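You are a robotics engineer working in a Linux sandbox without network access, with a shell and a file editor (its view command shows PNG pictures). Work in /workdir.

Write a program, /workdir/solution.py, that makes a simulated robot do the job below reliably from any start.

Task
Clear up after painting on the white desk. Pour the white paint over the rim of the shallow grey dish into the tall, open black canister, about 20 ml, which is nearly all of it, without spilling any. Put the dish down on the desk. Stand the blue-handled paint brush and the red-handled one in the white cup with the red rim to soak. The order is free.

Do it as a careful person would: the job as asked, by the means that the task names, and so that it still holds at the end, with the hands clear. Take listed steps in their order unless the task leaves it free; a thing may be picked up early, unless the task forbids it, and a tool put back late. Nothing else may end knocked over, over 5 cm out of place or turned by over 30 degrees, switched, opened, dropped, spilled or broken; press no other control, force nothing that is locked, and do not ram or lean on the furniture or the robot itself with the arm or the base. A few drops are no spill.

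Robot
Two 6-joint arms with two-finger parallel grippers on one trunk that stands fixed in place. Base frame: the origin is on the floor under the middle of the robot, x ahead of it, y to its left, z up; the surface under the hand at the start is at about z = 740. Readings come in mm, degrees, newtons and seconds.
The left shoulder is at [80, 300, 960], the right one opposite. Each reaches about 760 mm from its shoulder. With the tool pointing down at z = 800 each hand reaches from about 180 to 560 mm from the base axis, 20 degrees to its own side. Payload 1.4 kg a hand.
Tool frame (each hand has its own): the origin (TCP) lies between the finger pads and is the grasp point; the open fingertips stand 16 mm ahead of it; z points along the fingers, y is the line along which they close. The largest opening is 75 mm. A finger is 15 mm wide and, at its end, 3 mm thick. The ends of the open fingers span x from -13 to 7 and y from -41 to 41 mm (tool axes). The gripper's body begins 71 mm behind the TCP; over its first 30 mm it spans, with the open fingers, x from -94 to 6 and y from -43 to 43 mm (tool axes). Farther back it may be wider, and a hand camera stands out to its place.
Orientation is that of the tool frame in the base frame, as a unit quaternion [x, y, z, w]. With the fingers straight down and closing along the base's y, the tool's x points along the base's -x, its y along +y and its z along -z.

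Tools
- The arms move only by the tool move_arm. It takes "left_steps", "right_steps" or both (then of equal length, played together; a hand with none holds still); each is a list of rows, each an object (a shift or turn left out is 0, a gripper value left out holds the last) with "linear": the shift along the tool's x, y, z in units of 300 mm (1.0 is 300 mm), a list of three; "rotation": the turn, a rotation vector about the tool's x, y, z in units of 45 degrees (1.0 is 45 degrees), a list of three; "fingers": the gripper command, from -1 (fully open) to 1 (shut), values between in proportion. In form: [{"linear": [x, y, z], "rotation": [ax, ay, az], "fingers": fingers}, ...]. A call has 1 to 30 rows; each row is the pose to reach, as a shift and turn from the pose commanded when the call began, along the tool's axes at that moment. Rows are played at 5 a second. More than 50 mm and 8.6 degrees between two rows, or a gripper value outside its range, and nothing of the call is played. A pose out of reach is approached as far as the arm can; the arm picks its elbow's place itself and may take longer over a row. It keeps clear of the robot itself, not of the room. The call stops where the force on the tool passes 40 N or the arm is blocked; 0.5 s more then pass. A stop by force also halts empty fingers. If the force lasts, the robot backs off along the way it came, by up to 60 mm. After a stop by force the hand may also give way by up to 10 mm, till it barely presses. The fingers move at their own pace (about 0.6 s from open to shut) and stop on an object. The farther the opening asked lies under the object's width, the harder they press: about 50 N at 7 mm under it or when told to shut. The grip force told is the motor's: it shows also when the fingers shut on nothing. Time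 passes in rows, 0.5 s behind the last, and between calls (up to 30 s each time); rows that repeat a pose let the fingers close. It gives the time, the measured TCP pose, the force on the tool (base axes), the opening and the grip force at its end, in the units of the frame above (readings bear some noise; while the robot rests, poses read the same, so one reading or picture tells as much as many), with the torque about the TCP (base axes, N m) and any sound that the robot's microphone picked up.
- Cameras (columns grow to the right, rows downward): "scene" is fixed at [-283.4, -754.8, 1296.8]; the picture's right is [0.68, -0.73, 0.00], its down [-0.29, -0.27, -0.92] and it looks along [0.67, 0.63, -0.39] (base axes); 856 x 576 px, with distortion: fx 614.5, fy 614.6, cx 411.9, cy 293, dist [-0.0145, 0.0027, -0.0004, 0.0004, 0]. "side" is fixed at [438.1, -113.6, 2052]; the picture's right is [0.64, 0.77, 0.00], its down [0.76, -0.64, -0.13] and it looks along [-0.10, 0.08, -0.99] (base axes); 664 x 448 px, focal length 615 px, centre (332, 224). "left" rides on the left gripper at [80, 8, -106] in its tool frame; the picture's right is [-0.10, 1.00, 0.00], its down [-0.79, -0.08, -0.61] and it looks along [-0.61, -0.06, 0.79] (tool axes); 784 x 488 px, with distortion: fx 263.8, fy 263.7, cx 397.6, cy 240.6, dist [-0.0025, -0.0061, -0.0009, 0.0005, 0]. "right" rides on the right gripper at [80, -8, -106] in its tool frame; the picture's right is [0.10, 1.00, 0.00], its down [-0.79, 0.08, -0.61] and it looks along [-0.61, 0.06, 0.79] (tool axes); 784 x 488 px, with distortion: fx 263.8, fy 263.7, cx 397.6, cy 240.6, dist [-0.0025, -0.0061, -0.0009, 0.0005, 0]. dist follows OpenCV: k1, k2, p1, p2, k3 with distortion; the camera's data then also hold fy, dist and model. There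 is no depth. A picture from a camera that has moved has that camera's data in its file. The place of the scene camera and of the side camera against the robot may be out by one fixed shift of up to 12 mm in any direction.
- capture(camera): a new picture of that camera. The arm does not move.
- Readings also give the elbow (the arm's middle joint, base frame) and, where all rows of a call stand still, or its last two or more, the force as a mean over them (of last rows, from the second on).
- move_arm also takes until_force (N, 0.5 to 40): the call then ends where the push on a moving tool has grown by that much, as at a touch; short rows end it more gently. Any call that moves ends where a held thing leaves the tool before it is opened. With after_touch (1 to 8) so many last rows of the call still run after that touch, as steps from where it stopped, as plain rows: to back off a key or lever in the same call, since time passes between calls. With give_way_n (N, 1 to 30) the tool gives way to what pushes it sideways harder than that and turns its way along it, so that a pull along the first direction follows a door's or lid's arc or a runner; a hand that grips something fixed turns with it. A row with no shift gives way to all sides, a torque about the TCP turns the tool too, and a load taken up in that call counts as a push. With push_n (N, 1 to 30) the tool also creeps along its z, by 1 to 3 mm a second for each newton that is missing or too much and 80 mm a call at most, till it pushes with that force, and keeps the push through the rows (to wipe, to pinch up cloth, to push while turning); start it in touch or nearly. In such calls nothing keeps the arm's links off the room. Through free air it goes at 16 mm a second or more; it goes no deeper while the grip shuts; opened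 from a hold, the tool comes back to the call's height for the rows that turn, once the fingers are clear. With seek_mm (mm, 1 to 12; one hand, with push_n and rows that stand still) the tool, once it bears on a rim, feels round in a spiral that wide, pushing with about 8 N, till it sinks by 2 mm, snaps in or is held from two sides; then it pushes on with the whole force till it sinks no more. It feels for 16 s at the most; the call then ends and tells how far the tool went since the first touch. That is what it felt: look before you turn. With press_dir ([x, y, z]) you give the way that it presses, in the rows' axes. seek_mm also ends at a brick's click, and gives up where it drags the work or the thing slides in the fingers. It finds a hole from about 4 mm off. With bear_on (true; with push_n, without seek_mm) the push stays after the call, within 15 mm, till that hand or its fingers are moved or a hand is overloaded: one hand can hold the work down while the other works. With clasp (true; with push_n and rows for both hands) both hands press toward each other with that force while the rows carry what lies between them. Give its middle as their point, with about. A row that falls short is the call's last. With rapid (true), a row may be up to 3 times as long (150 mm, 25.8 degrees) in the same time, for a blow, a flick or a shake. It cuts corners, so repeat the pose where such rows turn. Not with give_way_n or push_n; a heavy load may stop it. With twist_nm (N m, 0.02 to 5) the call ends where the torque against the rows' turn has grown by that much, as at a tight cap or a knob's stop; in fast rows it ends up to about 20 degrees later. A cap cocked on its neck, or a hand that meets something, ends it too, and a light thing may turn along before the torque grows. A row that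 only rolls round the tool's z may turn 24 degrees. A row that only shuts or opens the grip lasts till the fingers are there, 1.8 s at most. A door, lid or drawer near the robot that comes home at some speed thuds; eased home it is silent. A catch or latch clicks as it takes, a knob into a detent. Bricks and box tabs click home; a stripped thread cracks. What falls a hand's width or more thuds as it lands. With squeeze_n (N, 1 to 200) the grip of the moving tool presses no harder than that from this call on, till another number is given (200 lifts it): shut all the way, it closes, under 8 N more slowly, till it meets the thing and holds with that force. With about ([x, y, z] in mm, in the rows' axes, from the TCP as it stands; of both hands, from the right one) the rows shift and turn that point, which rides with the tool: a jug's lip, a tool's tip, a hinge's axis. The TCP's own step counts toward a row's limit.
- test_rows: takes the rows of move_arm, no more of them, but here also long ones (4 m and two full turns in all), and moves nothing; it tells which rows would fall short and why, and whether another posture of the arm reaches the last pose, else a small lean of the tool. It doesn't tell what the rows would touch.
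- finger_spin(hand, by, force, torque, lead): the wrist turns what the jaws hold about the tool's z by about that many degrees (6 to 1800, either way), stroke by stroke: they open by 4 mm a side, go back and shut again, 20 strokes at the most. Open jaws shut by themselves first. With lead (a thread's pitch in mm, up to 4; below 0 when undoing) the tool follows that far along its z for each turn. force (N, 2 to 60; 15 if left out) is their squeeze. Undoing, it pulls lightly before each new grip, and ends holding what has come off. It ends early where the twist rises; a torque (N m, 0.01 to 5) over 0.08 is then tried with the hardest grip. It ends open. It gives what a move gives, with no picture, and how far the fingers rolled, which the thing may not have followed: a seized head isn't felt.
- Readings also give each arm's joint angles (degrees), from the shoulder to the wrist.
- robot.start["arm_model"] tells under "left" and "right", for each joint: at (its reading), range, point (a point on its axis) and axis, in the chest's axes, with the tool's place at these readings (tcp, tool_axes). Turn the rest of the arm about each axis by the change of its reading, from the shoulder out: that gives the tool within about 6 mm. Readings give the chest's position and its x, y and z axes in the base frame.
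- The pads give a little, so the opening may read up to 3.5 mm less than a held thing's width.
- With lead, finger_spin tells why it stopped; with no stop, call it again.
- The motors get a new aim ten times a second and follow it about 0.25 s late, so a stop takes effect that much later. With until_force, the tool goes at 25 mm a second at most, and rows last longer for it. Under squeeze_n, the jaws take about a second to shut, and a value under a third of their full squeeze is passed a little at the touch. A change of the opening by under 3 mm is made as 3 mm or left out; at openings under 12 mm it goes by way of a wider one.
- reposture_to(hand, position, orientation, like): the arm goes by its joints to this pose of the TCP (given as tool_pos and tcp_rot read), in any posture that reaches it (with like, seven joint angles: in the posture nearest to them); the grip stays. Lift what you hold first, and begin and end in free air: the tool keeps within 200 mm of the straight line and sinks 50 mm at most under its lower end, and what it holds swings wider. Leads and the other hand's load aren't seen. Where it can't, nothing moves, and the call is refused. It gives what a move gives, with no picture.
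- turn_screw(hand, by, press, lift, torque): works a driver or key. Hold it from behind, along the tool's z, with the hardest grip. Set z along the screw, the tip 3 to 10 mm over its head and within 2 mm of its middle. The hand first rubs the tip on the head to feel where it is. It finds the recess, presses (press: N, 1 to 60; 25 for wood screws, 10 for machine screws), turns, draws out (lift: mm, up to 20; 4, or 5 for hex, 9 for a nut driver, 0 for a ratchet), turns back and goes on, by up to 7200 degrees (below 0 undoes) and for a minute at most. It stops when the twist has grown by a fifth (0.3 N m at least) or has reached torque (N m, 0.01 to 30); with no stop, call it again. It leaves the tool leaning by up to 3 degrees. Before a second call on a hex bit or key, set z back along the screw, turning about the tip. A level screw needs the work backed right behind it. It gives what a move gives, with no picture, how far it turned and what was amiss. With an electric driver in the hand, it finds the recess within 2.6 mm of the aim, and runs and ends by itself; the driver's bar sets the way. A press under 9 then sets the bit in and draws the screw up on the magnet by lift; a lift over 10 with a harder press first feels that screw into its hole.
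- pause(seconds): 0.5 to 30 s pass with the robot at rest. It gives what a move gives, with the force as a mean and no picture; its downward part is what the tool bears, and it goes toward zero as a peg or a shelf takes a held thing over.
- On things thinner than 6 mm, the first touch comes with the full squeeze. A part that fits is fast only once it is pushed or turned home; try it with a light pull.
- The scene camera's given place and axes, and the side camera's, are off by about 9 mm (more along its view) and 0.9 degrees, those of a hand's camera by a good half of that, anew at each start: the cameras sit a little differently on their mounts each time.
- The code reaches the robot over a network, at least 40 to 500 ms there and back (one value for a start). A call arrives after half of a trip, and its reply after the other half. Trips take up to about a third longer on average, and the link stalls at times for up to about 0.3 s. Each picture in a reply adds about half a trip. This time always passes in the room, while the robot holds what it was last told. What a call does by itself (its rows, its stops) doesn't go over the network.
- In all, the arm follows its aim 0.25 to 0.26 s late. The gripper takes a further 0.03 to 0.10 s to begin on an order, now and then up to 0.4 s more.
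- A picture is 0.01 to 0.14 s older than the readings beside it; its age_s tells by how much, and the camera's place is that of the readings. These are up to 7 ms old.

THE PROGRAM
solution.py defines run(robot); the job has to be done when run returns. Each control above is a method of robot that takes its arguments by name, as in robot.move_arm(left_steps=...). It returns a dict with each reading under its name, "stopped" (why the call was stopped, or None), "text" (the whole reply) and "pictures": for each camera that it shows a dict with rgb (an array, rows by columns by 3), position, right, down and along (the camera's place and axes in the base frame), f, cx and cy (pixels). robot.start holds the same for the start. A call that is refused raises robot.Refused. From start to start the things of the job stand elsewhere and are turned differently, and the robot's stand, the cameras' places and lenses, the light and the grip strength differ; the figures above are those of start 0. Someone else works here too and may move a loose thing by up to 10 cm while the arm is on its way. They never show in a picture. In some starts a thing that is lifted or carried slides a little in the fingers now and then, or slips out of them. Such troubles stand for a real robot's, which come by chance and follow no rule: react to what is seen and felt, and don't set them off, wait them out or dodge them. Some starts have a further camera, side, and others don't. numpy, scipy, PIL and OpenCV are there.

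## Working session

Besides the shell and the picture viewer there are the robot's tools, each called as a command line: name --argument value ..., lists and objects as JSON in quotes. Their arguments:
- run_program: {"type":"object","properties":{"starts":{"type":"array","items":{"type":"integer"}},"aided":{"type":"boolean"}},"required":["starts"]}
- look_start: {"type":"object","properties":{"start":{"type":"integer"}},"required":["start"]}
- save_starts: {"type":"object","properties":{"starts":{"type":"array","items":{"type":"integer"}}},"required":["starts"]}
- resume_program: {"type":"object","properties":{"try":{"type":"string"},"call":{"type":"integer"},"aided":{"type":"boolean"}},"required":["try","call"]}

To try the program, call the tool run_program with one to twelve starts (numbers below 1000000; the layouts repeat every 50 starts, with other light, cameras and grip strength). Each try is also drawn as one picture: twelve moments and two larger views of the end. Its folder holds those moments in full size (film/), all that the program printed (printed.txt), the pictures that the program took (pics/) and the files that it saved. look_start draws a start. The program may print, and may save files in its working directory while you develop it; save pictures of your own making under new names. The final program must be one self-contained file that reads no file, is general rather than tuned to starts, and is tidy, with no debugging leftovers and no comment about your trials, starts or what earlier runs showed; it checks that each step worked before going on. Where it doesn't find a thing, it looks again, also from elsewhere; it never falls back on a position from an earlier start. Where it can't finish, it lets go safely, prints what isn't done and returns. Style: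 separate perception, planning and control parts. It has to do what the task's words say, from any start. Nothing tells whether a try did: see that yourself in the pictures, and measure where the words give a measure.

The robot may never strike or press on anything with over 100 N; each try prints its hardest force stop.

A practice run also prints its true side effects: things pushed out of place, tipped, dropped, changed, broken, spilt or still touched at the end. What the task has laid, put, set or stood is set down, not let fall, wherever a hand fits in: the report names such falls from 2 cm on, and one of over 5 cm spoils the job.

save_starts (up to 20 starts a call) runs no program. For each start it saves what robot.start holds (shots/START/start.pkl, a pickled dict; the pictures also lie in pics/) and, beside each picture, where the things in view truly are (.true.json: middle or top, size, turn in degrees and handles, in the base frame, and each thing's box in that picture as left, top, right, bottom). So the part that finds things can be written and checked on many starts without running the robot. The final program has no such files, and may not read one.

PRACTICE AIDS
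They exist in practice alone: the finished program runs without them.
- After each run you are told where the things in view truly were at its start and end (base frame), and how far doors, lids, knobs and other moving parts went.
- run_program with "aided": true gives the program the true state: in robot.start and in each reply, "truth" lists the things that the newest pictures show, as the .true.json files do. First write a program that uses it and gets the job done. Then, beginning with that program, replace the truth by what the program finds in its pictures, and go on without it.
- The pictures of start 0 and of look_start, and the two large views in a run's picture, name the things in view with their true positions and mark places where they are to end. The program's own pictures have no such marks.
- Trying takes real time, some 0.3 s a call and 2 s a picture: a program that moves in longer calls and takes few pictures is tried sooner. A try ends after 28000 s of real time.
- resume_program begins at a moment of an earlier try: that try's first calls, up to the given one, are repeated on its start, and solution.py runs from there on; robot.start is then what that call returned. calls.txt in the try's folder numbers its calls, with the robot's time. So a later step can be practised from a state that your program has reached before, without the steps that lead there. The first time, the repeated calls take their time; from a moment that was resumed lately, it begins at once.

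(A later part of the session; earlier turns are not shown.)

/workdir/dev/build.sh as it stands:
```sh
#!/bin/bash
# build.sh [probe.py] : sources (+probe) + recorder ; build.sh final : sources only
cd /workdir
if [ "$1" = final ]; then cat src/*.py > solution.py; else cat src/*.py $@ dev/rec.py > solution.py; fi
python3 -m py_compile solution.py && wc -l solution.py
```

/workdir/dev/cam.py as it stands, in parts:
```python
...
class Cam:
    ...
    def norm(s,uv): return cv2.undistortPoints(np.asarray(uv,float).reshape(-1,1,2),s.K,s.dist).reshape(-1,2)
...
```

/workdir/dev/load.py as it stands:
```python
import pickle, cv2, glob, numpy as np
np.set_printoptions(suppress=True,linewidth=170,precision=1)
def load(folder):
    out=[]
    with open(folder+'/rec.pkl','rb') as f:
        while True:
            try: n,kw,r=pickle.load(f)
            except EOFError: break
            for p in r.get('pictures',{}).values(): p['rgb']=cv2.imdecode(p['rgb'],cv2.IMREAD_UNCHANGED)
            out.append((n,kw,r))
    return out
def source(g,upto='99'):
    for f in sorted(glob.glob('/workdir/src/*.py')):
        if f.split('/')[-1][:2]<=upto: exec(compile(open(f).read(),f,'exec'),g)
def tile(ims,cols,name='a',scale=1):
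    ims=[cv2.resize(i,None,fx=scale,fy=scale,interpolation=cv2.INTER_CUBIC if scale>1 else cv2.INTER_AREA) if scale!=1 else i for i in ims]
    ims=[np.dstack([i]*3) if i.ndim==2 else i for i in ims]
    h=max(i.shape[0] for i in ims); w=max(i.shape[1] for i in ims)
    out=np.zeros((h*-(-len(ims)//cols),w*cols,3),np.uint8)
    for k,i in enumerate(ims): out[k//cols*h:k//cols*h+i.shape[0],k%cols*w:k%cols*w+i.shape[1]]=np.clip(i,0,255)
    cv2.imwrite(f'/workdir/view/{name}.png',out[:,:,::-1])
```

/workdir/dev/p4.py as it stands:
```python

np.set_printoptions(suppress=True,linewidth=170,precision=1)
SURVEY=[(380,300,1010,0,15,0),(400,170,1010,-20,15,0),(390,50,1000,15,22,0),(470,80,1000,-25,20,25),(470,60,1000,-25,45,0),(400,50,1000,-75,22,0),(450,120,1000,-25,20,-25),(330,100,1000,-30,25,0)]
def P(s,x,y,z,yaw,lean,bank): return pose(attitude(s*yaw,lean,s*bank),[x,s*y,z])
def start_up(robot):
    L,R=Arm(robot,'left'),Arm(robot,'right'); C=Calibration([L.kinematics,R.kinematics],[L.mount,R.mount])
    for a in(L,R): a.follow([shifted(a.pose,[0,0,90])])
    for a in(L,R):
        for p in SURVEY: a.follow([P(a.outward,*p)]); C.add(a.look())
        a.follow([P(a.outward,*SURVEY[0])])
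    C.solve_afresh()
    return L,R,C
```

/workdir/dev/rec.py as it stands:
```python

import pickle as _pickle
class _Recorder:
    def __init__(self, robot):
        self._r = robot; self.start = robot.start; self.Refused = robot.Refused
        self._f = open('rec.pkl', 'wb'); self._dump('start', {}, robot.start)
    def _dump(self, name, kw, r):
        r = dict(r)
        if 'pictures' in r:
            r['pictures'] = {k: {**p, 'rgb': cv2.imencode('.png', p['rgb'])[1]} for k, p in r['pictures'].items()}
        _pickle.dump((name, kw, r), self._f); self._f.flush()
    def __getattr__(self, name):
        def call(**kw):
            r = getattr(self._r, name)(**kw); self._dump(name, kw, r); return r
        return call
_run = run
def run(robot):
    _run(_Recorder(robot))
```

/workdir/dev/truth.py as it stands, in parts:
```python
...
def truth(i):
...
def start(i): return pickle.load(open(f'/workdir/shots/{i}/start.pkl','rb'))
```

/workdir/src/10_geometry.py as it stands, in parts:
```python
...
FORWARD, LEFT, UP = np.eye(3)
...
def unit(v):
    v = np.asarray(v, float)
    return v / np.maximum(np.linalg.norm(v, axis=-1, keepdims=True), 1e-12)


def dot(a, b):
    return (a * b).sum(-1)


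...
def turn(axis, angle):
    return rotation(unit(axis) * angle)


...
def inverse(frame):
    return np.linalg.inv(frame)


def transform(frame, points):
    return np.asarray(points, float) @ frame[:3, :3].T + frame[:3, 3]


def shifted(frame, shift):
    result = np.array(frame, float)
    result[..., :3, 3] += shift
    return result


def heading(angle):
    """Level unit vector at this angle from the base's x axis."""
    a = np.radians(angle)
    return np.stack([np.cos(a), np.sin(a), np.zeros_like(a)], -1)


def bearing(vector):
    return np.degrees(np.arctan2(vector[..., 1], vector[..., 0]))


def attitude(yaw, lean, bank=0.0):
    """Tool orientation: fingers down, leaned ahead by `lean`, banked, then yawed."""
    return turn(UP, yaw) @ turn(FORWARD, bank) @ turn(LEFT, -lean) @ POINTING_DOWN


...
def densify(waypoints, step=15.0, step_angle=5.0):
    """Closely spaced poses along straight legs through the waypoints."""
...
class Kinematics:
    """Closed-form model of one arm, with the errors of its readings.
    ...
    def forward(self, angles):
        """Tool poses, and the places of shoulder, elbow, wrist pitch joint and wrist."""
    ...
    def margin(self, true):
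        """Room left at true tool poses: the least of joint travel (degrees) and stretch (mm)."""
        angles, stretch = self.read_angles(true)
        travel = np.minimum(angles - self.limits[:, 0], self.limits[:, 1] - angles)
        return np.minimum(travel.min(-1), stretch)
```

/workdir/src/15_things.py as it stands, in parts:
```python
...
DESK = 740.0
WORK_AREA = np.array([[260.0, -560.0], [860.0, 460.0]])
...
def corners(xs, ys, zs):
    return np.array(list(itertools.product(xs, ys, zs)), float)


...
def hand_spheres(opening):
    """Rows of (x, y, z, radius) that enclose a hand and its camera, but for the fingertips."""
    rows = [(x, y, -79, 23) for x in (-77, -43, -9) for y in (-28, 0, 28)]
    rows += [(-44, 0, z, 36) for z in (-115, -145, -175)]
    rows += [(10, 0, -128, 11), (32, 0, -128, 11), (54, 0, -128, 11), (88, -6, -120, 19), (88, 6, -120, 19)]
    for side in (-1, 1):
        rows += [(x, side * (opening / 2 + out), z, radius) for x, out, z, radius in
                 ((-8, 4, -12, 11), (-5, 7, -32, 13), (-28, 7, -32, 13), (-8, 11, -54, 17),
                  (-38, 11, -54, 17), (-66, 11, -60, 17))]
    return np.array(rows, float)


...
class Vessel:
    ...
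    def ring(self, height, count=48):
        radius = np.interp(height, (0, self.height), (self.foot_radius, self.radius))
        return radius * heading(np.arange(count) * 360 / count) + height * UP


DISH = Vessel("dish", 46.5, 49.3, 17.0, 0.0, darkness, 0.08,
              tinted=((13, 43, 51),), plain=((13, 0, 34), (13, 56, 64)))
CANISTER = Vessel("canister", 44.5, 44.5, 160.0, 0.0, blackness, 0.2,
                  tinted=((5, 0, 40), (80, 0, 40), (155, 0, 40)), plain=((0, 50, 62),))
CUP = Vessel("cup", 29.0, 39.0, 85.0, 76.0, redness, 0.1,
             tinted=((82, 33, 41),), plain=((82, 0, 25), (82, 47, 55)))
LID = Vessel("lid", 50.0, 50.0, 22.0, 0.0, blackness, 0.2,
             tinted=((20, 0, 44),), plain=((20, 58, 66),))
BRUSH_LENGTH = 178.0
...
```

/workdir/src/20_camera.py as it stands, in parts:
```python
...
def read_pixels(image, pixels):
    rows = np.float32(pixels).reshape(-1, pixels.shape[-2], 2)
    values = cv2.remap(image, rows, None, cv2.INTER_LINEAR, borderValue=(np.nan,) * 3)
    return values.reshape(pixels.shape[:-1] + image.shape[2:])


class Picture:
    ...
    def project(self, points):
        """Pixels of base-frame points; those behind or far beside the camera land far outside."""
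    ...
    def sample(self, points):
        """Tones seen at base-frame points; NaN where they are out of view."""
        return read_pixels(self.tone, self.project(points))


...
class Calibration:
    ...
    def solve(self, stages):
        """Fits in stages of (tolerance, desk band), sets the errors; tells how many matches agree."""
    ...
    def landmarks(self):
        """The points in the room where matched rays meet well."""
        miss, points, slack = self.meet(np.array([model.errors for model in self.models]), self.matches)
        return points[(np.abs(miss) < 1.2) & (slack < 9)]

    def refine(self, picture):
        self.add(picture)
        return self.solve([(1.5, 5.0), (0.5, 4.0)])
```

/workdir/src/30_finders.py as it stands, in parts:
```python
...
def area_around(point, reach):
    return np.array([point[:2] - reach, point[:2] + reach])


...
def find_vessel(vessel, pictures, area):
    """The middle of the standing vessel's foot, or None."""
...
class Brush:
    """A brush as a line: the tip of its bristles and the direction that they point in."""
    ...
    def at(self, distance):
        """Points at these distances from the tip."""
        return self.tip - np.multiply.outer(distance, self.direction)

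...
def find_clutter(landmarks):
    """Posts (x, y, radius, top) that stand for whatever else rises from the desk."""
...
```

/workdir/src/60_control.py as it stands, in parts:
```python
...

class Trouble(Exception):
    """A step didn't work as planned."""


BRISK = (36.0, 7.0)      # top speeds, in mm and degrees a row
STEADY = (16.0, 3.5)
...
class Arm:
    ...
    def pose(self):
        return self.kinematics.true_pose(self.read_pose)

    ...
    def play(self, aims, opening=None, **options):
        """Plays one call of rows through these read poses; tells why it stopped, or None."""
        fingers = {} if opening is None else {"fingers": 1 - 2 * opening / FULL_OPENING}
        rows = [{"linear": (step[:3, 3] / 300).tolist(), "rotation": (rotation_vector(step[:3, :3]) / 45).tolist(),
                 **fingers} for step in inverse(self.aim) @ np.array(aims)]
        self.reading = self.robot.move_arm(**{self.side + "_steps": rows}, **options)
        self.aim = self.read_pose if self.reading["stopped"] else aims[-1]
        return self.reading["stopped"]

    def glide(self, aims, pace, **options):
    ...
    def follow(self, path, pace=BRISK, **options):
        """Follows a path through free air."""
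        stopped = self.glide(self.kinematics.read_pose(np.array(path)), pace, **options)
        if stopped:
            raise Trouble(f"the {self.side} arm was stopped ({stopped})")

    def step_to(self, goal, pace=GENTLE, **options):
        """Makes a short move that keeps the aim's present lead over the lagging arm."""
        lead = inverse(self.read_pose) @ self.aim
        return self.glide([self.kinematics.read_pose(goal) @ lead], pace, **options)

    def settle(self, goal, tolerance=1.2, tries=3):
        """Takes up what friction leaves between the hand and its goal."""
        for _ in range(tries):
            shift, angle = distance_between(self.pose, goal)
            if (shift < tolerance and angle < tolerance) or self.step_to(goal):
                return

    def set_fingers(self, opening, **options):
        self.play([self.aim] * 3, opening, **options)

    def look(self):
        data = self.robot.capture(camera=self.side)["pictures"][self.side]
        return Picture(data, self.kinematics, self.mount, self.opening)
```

```bash
cd /workdir
python3 - <<'E'
s=open('src/60_control.py').read()
s=s.replace('''        self.aim = self.read_pose if self.reading["stopped"] else aims[-1]
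        return self.reading["stopped"]
''','''        stopped = self.reading["stopped"] or next(
            (str(note) for name, note in self.reading.items() if "out of reach" in name), None)
        self.aim = self.read_pose if stopped else aims[-1]
        return stopped
''')
s=s.replace('''class Trouble(Exception):
    """A step didn't work as planned."""


''','')
open('src/60_control.py','w').write(s)
s=open('src/15_things.py').read()
s=s.replace('''    """Rows of (x, y, z, radius) that enclose a hand and its camera, but for the fingertips."""
    rows = [(x, y''','''    """Rows of (x, y, z, radius) that enclose a hand and its camera; the fingertips come first."""
    rows = [(2, side * (opening / 2 + 1), 7, 8) for side in (-1, 1)]
    rows += [(x, y''')
open('src/15_things.py','w').write(s)
E
cat > src/40_planning.py <<'E'
# ======================================================================================
# Planning: free space, routes and viewpoints
# ======================================================================================

class Trouble(Exception):
    """A step can't be planned or didn't work as planned."""


NO_SPHERES = np.zeros((0, 4))
ARM_GAP = 45.0


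def spheres_at(points, radius):
    return np.column_stack([points, np.full(len(points), radius)])


def gaps_to_posts(spheres, posts):
    """Distance of each sphere from the nearest upright post (x, y, radius, top)."""
    aside = np.hypot(spheres[..., None, 0] - posts[:, 0], spheres[..., None, 1] - posts[:, 1]) - posts[:, 2]
    above = spheres[..., None, 2] - posts[:, 3]
    gaps = np.where((aside > 0) & (above > 0), np.hypot(aside, above), np.maximum(aside, above))
    return gaps.min(-1, initial=1e3) - spheres[..., 3]


def gaps_to_spheres(spheres, others):
    squares = (dot(spheres[..., :3], spheres[..., :3])[..., None] + dot(others[:, :3], others[:, :3])
               - 2 * spheres[..., :3] @ others[:, :3].T)
    return (np.sqrt(np.maximum(squares, 0)) - others[:, 3]).min(-1, initial=1e3) - spheres[..., 3]


def arm_spheres(kinematics, tools, opening, load=NO_SPHERES):
    """For each tool pose: spheres round the load, the hand, the wrist and the arm's links."""
    local = np.vstack([load, hand_spheres(opening)])
    hand = local[:, :3] @ np.swapaxes(tools[:, :3, :3], 1, 2) + tools[:, None, :3, 3]
    angles = kinematics.solve(tools)[0]
    shoulder, elbow, knuckle, wrist = np.moveaxis(kinematics.forward(angles)[1], 1, 0)
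    motor = wrist + 55 * np.cross(unit(wrist - knuckle), np.cross(UP, heading(angles[:, 0])))
    links = [wrist, motor] + [a + share * (b - a) for a, b in ((knuckle, elbow), (elbow, shoulder))
                              for share in (0.0, 0.2, 0.4, 0.6, 0.8)]
    radii = np.r_[local[:, 3], np.full(len(links), 40.0)]
    centres = np.concatenate([hand, np.stack(links, 1)], 1)
    return np.concatenate([centres, np.broadcast_to(radii[:, None], (len(tools), len(radii), 1))], 2)


class Room:
    """Where the things on the desk were last seen."""

    def __init__(self):
        self.clutter = np.zeros((0, 4))
        self.places = {}
        self.lying = {}
        self.standing = {}

    def posts(self, without=()):
        rows = [(*place[:2], vessel.radius, DESK + vessel.height)
                for vessel, place in self.places.items() if vessel not in without]
        return np.vstack([self.clutter, *rows])

    def brush_spheres(self):
        return np.vstack([NO_SPHERES] + [spheres_at(brush.at(np.arange(80, BRUSH_LENGTH + 1, 7.0)), 5.0)
                                         for brush in self.standing.values()])


class Space:
    """The room as one arm meets it with a given opening and load, beside the other arm."""

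    def __init__(self, kinematics, room, opening, load=NO_SPHERES, without=(), other_arm=NO_SPHERES):
        self.kinematics, self.opening, self.load, self.other_arm = kinematics, opening, load, other_arm
        self.posts, self.brushes = room.posts(without), room.brush_spheres()

    def freedom(self, tools):
        """At each tool pose, the mm left to the nearest thing, to the other arm or to a limit."""
        tools = np.array(tools)
        result = 2 * self.kinematics.margin(tools.reshape(-1, 4, 4))
        within = result > -20
        spheres = arm_spheres(self.kinematics, tools.reshape(-1, 4, 4)[within], self.opening, self.load)
        body = spheres[:, len(self.load) + 2:]
        result[within] = np.min([result[within],
                                 gaps_to_posts(spheres, self.posts).min(1),
                                 gaps_to_spheres(spheres, self.brushes).min(1),
                                 gaps_to_spheres(spheres, self.other_arm).min(1) - ARM_GAP,
                                 (body[..., 2] - body[..., 3]).min(1) - DESK], 0)
        return result.reshape(tools.shape[:-2])

    def swing(self, start, goal):
        """Poses along the way on which all joints turn evenly."""
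        first, last = self.kinematics.solve(np.array([start, goal]))[0]
        shares = np.linspace(0, 1, 2 + int(np.abs(last - first).max() / 2.5))
        path = self.kinematics.forward(first + shares[:, None] * (last - first))[0]
        return np.array([start, *path[1:-1], goal])

    def route(self, start, goal, level=False):
        """A free path: up, across and down. With `level` the tool crosses on a straight line."""
        def lifted(tool, height, draw):
            back = -draw * heading(bearing(tool[:3, 3] - self.kinematics.base))
            return shifted(tool, max(height - tool[2, 3], 0) * (UP + back))

        ends = self.freedom([start, goal])
        best, best_spare = None, -12.0
        for lift, draw in itertools.product(range(0, 330, 35), (0.0, 0.5, 1.2)):
            a, b = (lifted(end, min(start[2, 3], goal[2, 3]) + lift, draw) for end in (start, goal))
            across = densify([a, b]) if level else self.swing(a, b)
            path = np.concatenate([densify([start, a])[:-1], across, densify([b, goal])[1:]])
            needed = np.min([np.full(len(path), 22.0)] + [
                room + 0.15 * np.linalg.norm(path[:, :3, 3] - end[:3, 3], axis=1)
                for room, end in zip(ends, (start, goal))], 0)
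            limits = 2 * self.kinematics.margin(path)
            freedom = self.freedom(path)
            spare = np.where(freedom >= limits, freedom - np.minimum(needed, 3), freedom - needed).min()
            if spare > -2:
                return path
            if spare > best_spare and freedom.min() > min(4, *ends):
                best, best_spare = path, spare
        if best is None:
            raise Trouble("there is no free way for the arm")
        return best


def plan_views(space, sample, targets, liking):
    """Tool poses from which the hand's camera sees the target points, the best first.

    `sample` is any picture of that camera at the present opening; `liking` rates eye points.
    """
    outward = np.sign(space.kinematics.base[1])
    turns = [attitude(-outward * yaw, lean) for yaw in range(-30, 101, 26) for lean in (5, 25, 45, 65)]
    spots = corners(range(280, 581, 60), outward * np.arange(-80, 401, 60), (890, 950, 1010))
    tools = np.array([pose(matrix, spot) for matrix in turns for spot in spots])
    tools = tools[space.kinematics.margin(tools) > 8]
    eyes = (tools @ sample.mount)[:, :3, 3]
    local = (targets - tools[:, None, :3, 3]) @ tools[:, :3, :3]
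    open_view = cv2.erode(np.float32(~sample.hidden), np.ones((31, 31)), borderValue=0)
    visible = read_pixels(open_view, sample.project(transform(sample.tool, local))) > 0.5
    rating = liking(eyes) - np.abs(np.linalg.norm(eyes - targets.mean(0), axis=1) - 230) / 100
    chosen = np.argsort(-8 * visible.mean(1) - rating)[:500]
    chosen = chosen[space.freedom(tools[chosen]) > 25][:120]
    sights = targets[:, None] + np.linspace(0.1, 0.9, 12)[:, None] * (eyes[chosen, None, None] - targets[:, None])
    sights = np.concatenate([sights, np.zeros(sights.shape[:-1] + (1,))], -1)
    clear = np.minimum(gaps_to_posts(sights, space.posts), gaps_to_spheres(sights, space.other_arm)).min(2) > 0
    return tools[chosen[np.argsort(-8 * (visible[chosen] & clear).mean(1) - rating[chosen])]]


E
cat > src/45_pour_plan.py <<'E'
# ======================================================================================
# Planning: the dish
# ======================================================================================

DISH_OPENING = 20.0
DISH_PINCH = np.array([3.0, 0.0, 11.0])     # the point between the pads that meets the wall
PINCH_HEIGHT = 13.0
WALL_FLARE = 5.0
HOVER = 55.0
FULL_TILT = 75.0
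RIM_GAP = 13.0


def dish_grip(side, lean):
    """Tool pose in the dish's frame for a pinch on the wall at its left (1) or right (-1)."""
    matrix = attitude(0, lean, -side * WALL_FLARE)
    return pose(matrix, np.array([0, side * (DISH.radius - 2), PINCH_HEIGHT]) - matrix @ DISH_PINCH)


def dish_spheres(grip):
    points = np.vstack([(DISH.radius - 8) * heading(np.arange(0, 360, 15)), 18 * heading(np.arange(0, 360, 72))])
    return spheres_at(transform(inverse(grip), points + UP * DISH.height / 2), 9.5)


@dataclass
class Pour:
    """A way to pour: the level dish's yaw, and the bearing of its lip in its own frame."""

    yaw: float
    lip: float

    def dish_at(self, canister, tilt):
        """Pose of the dish at a tilt, with its lip just over the canister's mouth."""
        towards = heading(self.yaw + self.lip)
        matrix = turn(np.cross(UP, towards), tilt) @ turn(UP, self.yaw)
        height = CANISTER.height + RIM_GAP + DISH.height * np.cos(np.radians(tilt))
        lip = DISH.radius * heading(self.lip) + DISH.height * UP
        return pose(matrix, canister - 4 * towards + height * UP - matrix @ lip)

    def tools(self, canister, grip, tilts):
        return np.array([self.dish_at(canister, tilt) @ grip for tilt in tilts])


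def plan_pour(space, canister, grip):
    """The best way to pour with this grip, and its merit."""
    opposite = bearing(-grip[:3, 3])
    ahead = bearing(canister - space.kinematics.base)
    ways = [Pour(ahead + yaw, opposite + lip) for yaw in range(-75, 76, 15) for lip in range(-45, 46, 15)]
    freedom = space.freedom([way.tools(canister, grip, np.linspace(0, FULL_TILT, 5)) for way in ways]).min(1)
    merit = np.minimum(freedom, 30) - [abs(way.lip - opposite) / 8 + abs(way.yaw - ahead) / 30 for way in ways]
    merit[freedom < 3] -= 100
    return ways[merit.argmax()], merit.max()


def plan_dish_stand(space, place, grip):
    """The best pose of the standing dish for this grip (its yaw is free), and its merit."""
    yaws = np.arange(-100, 101, 10)
    stands = [pose(turn(UP, bearing(place - space.kinematics.base) + yaw), place) for yaw in yaws]
    freedom = space.freedom([[shifted(stand @ grip, lift * UP) for lift in (0, 30, 70, 120, 180)]
                             for stand in stands]).min(1)
    merit = np.minimum(freedom, 18) - np.abs(yaws) / 25
    merit[freedom < 5] -= 100
    return stands[merit.argmax()], merit.max()


def plan_dish_pick(kinematics, room):
    """The grip with which an arm can best both lift the dish and pour: (merit, grip, stand)."""
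    options = []
    for side, lean in itertools.product((1, -1), (10, 20, 30, 38, 45)):
        grip = dish_grip(side, lean)
        stand, lifting = plan_dish_stand(Space(kinematics, room, DISH_OPENING, without=(DISH,)),
                                         room.places[DISH], grip)
        pouring = plan_pour(Space(kinematics, room, 3.0, without=(DISH,)), room.places[CANISTER], grip)[1]
        options.append((lifting + pouring - abs(lean - 25) / 10, grip, stand))
    return max(options, key=lambda option: option[0])


E
cat > dev/sim.py <<'E'
import sys,time; sys.path.insert(0,'/workdir/dev')
from load import *; source(globals(),'59'); from truth import *
s0=start(0); KK={h:Kinematics(s0['arm_model'][h],np.array(s0['chest position'])) for h in('left','right')}
def room_of(i):
    T=truth(i); r=Room(); d=np.array(T['white hobby desk'][0]['top'])
    for v,n in((DISH,'mixing dish'),(CUP,'rinsing cup'),(CANISTER,'canister')): r.places[v]=np.r_[T[n][0]['centre'][:2],740.]
    r.places[LID]=d+[-80,270,0]
    P=[(146,-150,26,948),(126,-135,26,890),(166,-122,26,890),(146,-128,26,900),(35,-485,26,905)]+[(x,372,26,865) for x in range(-170,150,20)]
    r.clutter=np.array(P,float)+[d[0],d[1],0,0]
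    for n,o in(('blue brush',(-59,-219)),('red brush',(21,-239))): r.lying[n]=Brush(d+[o[0],o[1]-89,3.7],np.array([0,-1.,0]))
    return r
E
cat > dev/t3.py <<'E'
from sim import *
for i in range(50):
    r=room_of(i); t=time.time(); o=[]
    for h,k in KK.items():
        m,g,s=plan_dish_pick(k,r); w,pm=plan_pour(Space(k,r,3.,without=(DISH,)),r.places[CANISTER],g)
        o.append(f"{m:.0f} s{np.sign(g[1,3]):+.0f} l{np.degrees(np.arcsin(g[0,2])):.0f} y{bearing(s[:3,0]):.0f} p{w.yaw:.0f}/{w.lip:.0f}" if m>-30 else '-')
    print(i,*o,sep=' | ',end='\n' if i%2 else '     ##  ')
print(time.time()-t)
E
cd dev; python3 t3.py
```

```text
0 | 48 s+1 l20 y-35 p-14/-89 | 36 s+1 l45 y37 p79/-113     ##  1 | 48 s-1 l30 y-38 p-8/87 | -
2 | 46 s+1 l45 y-34 p-8/-83 | -     ##  3 | 47 s+1 l38 y-30 p-10/-85 | -
4 | 48 s+1 l30 y-45 p-18/-87 | -     ##  5 | 41 s+1 l45 y-30 p20/-113 | -
6 | 44 s+1 l45 y-33 p3/-98 | -     ##  7 | 48 s+1 l30 y-51 p-14/-87 | 20 s+1 l45 y32 p77/-113
8 | 46 s+1 l45 y-33 p-7/-83 | -     ##  9 | 47 s+1 l38 y-37 p-9/-85 | -
10 | 48 s+1 l30 y-39 p-6/-87 | -     ##  11 | 47 s+1 l38 y-20 p-3/-85 | -
12 | 48 s-1 l30 y-34 p-12/87 | -     ##  13 | 47 s+1 l30 y-16 p-17/-87 | -
14 | 47 s+1 l38 y-35 p-14/-85 | -     ##  15 | 47 s+1 l38 y-22 p-4/-85 | -
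16 | 46 s+1 l45 y-27 p-6/-83 | -     ##  17 | 48 s-1 l20 y-24 p-8/89 | -
18 | 46 s+1 l45 y-29 p-13/-83 | -     ##  19 | 47 s+1 l38 y-36 p-8/-85 | -
20 | 44 s+1 l45 y-46 p-3/-98 | -     ##  21 | 41 s+1 l45 y-27 p21/-113 | -
22 | 47 s+1 l38 y-34 p-27/-85 | 46 s+1 l45 y44 p34/-83     ##  23 | 48 s-1 l30 y-22 p-8/87 | -
24 | 47 s-1 l38 y-24 p-10/85 | -     ##  25 | 48 s+1 l30 y-42 p-17/-87 | 27 s+1 l45 y36 p74/-113
26 | 48 s+1 l30 y-41 p-18/-87 | 16 s+1 l45 y36 p72/-113     ##  27 | 48 s+1 l30 y-48 p-13/-87 | -
28 | 47 s+1 l38 y-40 p-16/-85 | -     ##  29 | 46 s+1 l45 y-31 p-6/-83 | -
30 | 47 s+1 l38 y-21 p-5/-85 | -     ##  31 | 48 s+1 l30 y-28 p-6/-87 | -
32 | 47 s+1 l38 y-31 p-6/-85 | -     ##  33 | 48 s+1 l30 y-38 p-15/-87 | 41 s+1 l45 y33 p77/-113
34 | 44 s+1 l45 y-34 p-13/-98 | -     ##  35 | 47 s+1 l38 y-29 p-11/-85 | -
36 | 47 s+1 l38 y-30 p-9/-85 | -     ##  37 | 47 s-1 l38 y-31 p-15/85 | -
38 | 44 s+1 l45 y-27 p14/-98 | -     ##  39 | 44 s-1 l45 y-21 p-23/98 | -
40 | 47 s-1 l30 y-28 p-17/87 | 26 s+1 l45 y54 p74/-113     ##  41 | 48 s-1 l20 y-40 p-24/89 | 46 s+1 l45 y47 p42/-83
42 | 44 s-1 l45 y-33 p-22/98 | -     ##  43 | 48 s+1 l30 y-36 p-16/-87 | 16 s+1 l45 y48 p74/-113
44 | 48 s+1 l30 y-37 p-19/-87 | 41 s+1 l45 y46 p71/-113     ##  45 | 48 s+1 l30 y-33 p-13/-87 | -
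46 | 47 s+1 l38 y-36 p-17/-85 | -     ##  47 | 47 s+1 l38 y-42 p-7/-85 | -
48 | 48 s+1 l30 y-31 p-15/-87 | -     ##  49 | - | -
0.6031584739685059
```

```bash
cd /workdir; sed -i 's/    opposite = bearing(-grip\[:3, 3\])/    opposite = bearing(-transform(grip, DISH_PINCH))/' src/45_pour_plan.py
cat >> dev/p4.py <<'E'
def make_room(C):
    room=Room(); pics=list(C.pictures)
    for v in(DISH,CUP,CANISTER,LID):
        c=find_vessel(v,pics,WORK_AREA)
        if c is not None: room.places[v]=c
    posts=find_clutter(C.landmarks())
    for v,c in room.places.items(): posts=posts[np.hypot(*(posts[:,:2]-c[:2]).T)>v.radius+12]
    room.clutter=posts; return room
def body(a): return arm_spheres(a.kinematics,a.pose[None],a.opening)[0]
E
cat > dev/p6.py <<'E'
def run(robot):
    L,R,C=start_up(robot); room=make_room(C)
    m,g,st=plan_dish_pick(L.kinematics,room); T=st@g
    L.set_fingers(DISH_OPENING); R.set_fingers(0)
    sp=Space(L.kinematics,room,DISH_OPENING,other_arm=body(R)); L.follow(sp.route(L.pose,shifted(T,UP*HOVER)))
    p=L.look(); C.refine(p); c=find_vessel(DISH,[p],area_around(room.places[DISH],110)); print('relook',c-room.places[DISH]); room.places[DISH]=c
    st=pose(st[:3,:3],c); T=st@g
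    def observe(target,path):
        oth=arm_spheres(L.kinematics,np.array(path),20,dish_spheres(g)).reshape(-1,4)
        s=Space(R.kinematics,room,0,other_arm=oth); V=plan_views(s,R.look(),target,lambda e:0*e[:,0])
        R.follow(Space(R.kinematics,room,0,other_arm=body(L)).route(R.pose,V[0]))
    observe(c+DISH.ring(25,8),[T,shifted(T,UP*90)])
    L.follow([shifted(T,UP*18)],STEADY); L.settle(shifted(T,UP*18)); L.step_to(T); L.settle(T)
    def both(tag): L.look(); R.look(); print(tag,(L.pose[:3,3]-T[:3,3]),L.opening,L.reading['left_finger_force'],end='; ')
    both('down'); L.set_fingers(0); both('shut')
    L.step_to(shifted(T,UP*25)); both('up')
    w,_=plan_pour(Space(L.kinematics,room,3.,without=(DISH,)),room.places[CANISTER],g); A=w.tools(room.places[CANISTER],g,[0,25,50,75])
    R.follow(Space(R.kinematics,room,0,other_arm=body(L)).route(R.pose,P(-1,*SURVEY[0])))
    L.follow(Space(L.kinematics,room,3.,dish_spheres(g),(DISH,),body(R)).route(L.pose,A[0],level=True),STEADY)
    observe(room.places[CANISTER]+CANISTER.ring(190,8),A); T=A[0]; L.settle(T); both('over')
    for t in (6,11,16,22,30,40,50,60,75,75):
        T=w.tools(room.places[CANISTER],g,[t])[0]; L.step_to(T); L.look(); R.look()
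    L.follow(w.tools(room.places[CANISTER],g,[60,40,20,0]),STEADY); both('level')
    R.follow(Space(R.kinematics,room,0,other_arm=body(L)).route(R.pose,P(-1,*SURVEY[0]))); T=st@g
    L.follow(Space(L.kinematics,room,3.,dish_spheres(g),(DISH,),body(R)).route(L.pose,shifted(T,UP*20),level=True),STEADY); L.step_to(shifted(T,-2*UP)); L.set_fingers(20)
    L.follow([shifted(T,UP*70)],STEADY); L.look()
    import pickle; pickle.dump((L.kinematics.errors,R.kinematics.errors,g,st,room.places[CANISTER]),open('x.pkl','wb'))
E
dev/build.sh dev/p4.py dev/p6.py
```

```text
1079 solution.py
```

run_program --starts '[7]'

```text
start 7: the program ran to its end; ended at 178 s after 105 calls; force stops 0; side effects: none; picture: runs/008_start7/film.png
truly, at the start (base frame, mm): mixing dish middle [382.0, -102.0, 748.0], turned 15.0 degrees; canister middle [509.0, 188.0, 820.0], turned -97.0 degrees; white hobby desk top [460.0, -50.0, 740.0], turned -180.0 degrees; paint brush middle [401.0, -269.0, 743.0], turned 180.0 degrees; rinsing cup middle [527.0, -2.0, 783.0], turned 65.0 degrees; paint brush middle [481.0, -289.0, 743.0], turned -180.0 degrees; paper sheet middle [400.0, 408.0, 862.0], its own corners [[581.0, 425.0, 862.0], [324.0, 573.0, 861.0], [219.0, 391.0, 859.0], [476.0, 244.0, 851.0]], 100% lying open; shoe box lid middle [454.0, 424.0, 861.0], turned to -0.0 degrees (shut 0.0, open 125.0); canister lid middle [380.0, 220.0, 751.0], turned -180.0 degrees; shoe box middle [454.0, 424.0, 799.0], turned -180.0 degrees; glue cap middle [606.0, -200.0, 928.0], turned -162.0 degrees; bag clip middle [537.0, -440.0, 749.0], turned 165.0 degrees; glue bottle middle [606.0, -200.0, 826.0], turned -162.0 degrees; bag clip jaw middle [535.0, -452.0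, 749.0], turned to -0.0 degrees (shut 0.0, open 32.0); paper note middle [614.0, -387.0, 741.0], its own corners [[657.0, -342.0, 740.0], [558.0, -359.0, 740.0], [571.0, -433.0, 740.0], [670.0, -415.0, 740.0]], 100% lying open; soda bottle middle [495.0, -565.0, 852.0], turned -165.0 degrees
truly, at the end (base frame, mm): mixing dish middle [385.0, -108.0, 748.0], turned 21.0 degrees; canister middle [509.0, 188.0, 820.0], turned -96.0 degrees; white hobby desk top [460.0, -50.0, 740.0], turned -180.0 degrees; paint brush middle [401.0, -269.0, 743.0], turned 180.0 degrees; rinsing cup middle [527.0, -2.0, 783.0], turned 65.0 degrees; paint brush middle [481.0, -289.0, 743.0], turned -180.0 degrees; glue bottle middle [606.0, -200.0, 826.0], turned -162.0 degrees; glue cap middle [606.0, -200.0, 928.0], turned -162.0 degrees; canister lid middle [380.0, 220.0, 751.0], turned -180.0 degrees; lid middle [495.0, -565.0, 959.0], turned -165.0 degrees; bag clip middle [537.0, -440.0, 749.0], turned 165.0 degrees; bag clip jaw middle [535.0, -452.0, 749.0], turned to -0.0 degrees (shut 0.0, open 32.0); soda bottle middle [495.0, -565.0, 852.0], turned -165.0 degrees; paper note middle [614.0, -387.0, 741.0], its own corners [[657.0, -342.0, 740.0], [558.0, -359.0, 740.0], [571.0, -433.0, 740.0], [670.0, -415.0, 740.0]], 100% lying open; paint brush middle [805.0, -101.0, 747.0], turned 179.0 degrees; model tower middle [620.0, -500.0, 759.0], turned -180.0 degrees
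truly, parts that move: shoe box lid turns from 0 (shut) to 125 (open) degrees: -0 at the start, -0 to -0 on the way, -0 at the end; bag clip jaw turns from 0 (shut) to 32 (open) degrees: -0 at the start, -0 to -0 on the way, -0 at the end
relook [ 1.4 -1.4  0. ]
down [ 0.5 -0.8 -0.1] 20.4 0.0; shut [ 0.1 -0.8 -0.3] 3.0 51.1; up [-5.7  5.3  7. ] 3.0 51.5; over [ 0.4  0.3 -2.5] 3.0 50.9; level [ 17.1  76.  -75.6] 2.8 51.4;
```

```bash
cd /workdir/dev; cat > t4.py <<'E'
from load import *
L=load('/workdir/runs/008_start7')
caps=[(i,kw['camera'],r['pictures'][kw['camera']]['rgb']) for i,(n,kw,r) in enumerate(L) if n=='capture' and i>40]
print([(i,c) for i,c,_ in caps])
for i,(n,kw,r) in enumerate(L):
    if n=='move_arm' and 44<i<62: print(i,list(kw)[0],len(list(kw.values())[0]),r['left_tool_pos'],r['left_force'],r['left_ft_torque'],r['stopped'],[v for k,v in r.items() if 'reach' in k or 'sound' in k])
l=[im[::-1,::-1] for i,c,im in caps if c=='left']; r=[im[::-1,::-1] for i,c,im in caps if c=='right']
tile([l[0],l[1],l[2],l[3],r[1],r[3]],2)
E
python3 t4.py
```

```text
[(41, 'right'), (47, 'left'), (48, 'right'), (50, 'left'), (51, 'right'), (53, 'left'), (54, 'right'), (58, 'right'), (63, 'left'), (64, 'right'), (66, 'left'), (67, 'right'), (69, 'left'), (70, 'right'), (72, 'left'), (73, 'right'), (75, 'left'), (76, 'right'), (78, 'left'), (79, 'right'), (81, 'left'), (82, 'right'), (84, 'left'), (85, 'right'), (87, 'left'), (88, 'right'), (90, 'left'), (91, 'right'), (93, 'left'), (94, 'right'), (97, 'left'), (98, 'right'), (105, 'left')]
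45 left_steps 5 [409.8, -71.9, 768.5] [-1.4, 1.7, 2.1] [-0.02, 0.04, 0.05] None []
46 left_steps 2 [412.5, -74.0, 769.5] [1.1, -0.1, 1.0] [0.04, 0.05, 0.0] None []
49 left_steps 3 [412.1, -74.0, 769.3] [-2.3, 1.7, 2.7] [0.05, 0.04, 0.03] None []
52 left_steps 7 [406.3, -68.0, 776.4] [0.7, -0.3, -2.8] [-0.01, 0.01, -0.04] None []
55 right_steps 11 [406.4, -68.2, 776.7] [0.8, -0.4, -3.4] [-0.03, -0.01, 0.0] None []
56 left_steps 28 [436.7, 25.6, 941.8] [3.3, -2.0, 0.2] [0.05, -0.02, 0.09] None []
57 left_steps 28 [524.7, 287.8, 945.5] [0.1, -0.1, 0.0] [0.05, 0.05, 0.0] None []
59 right_steps 25 [524.5, 288.0, 945.0] [0.6, -0.3, 0.1] [0.01, 0.04, 0.01] None []
60 left_steps 2 [525.9, 289.5, 940.5] [-2.5, -1.6, 0.9] [0.09, 0.03, 0.0] None []
61 left_steps 2 [526.5, 289.1, 939.1] [0.7, -0.2, 0.6] [0.03, 0.03, 0.0] None []
```

View /workdir/view/a.png

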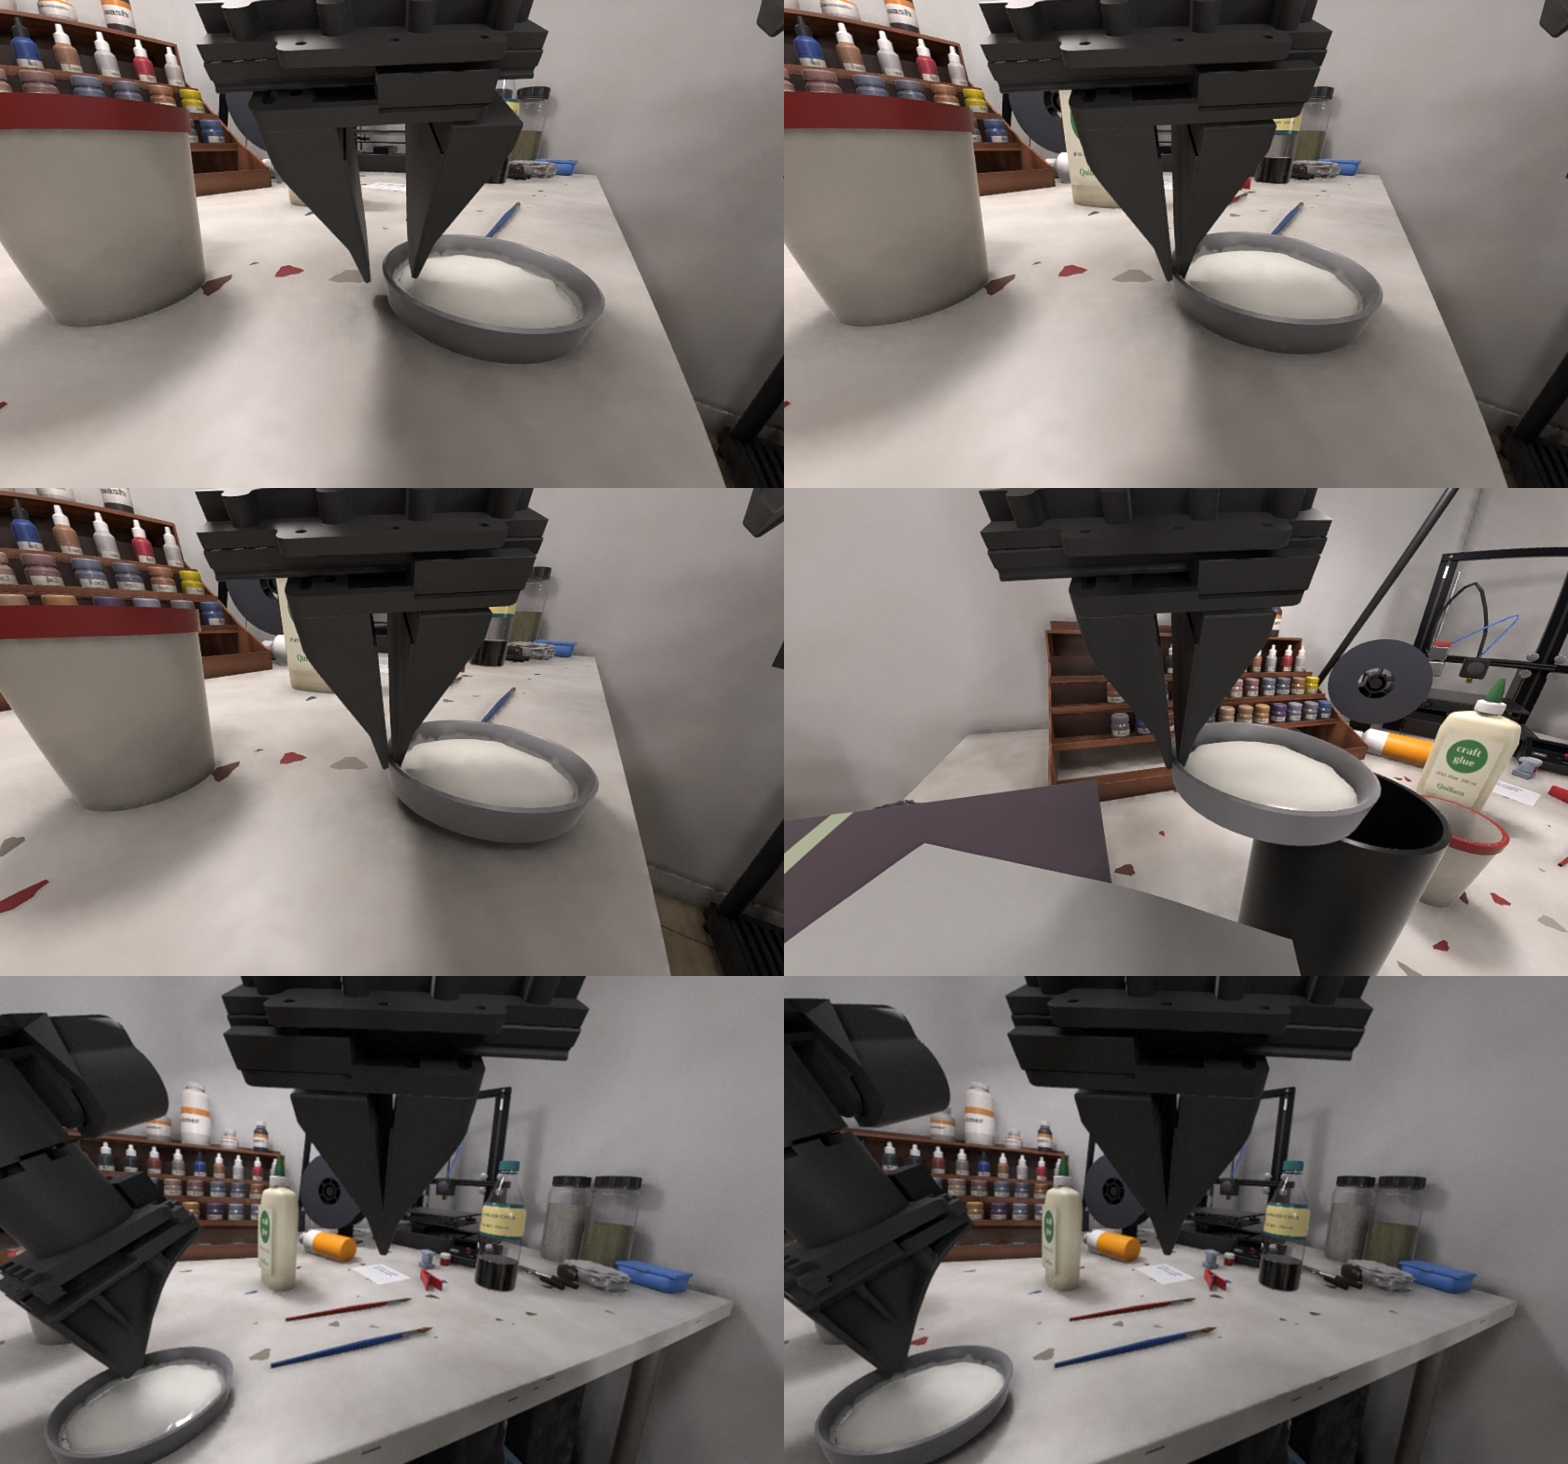

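```bash
cd /workdir/dev; cat >> t4.py <<'E'
tile([i[150:488,340:740] for i in l[4:16]],4)
tile([i[::1] for i in (r[6],r[8],r[10],r[12])],2,'b')
E
python3 t4.py >/dev/null
```

```text
(no output)
```

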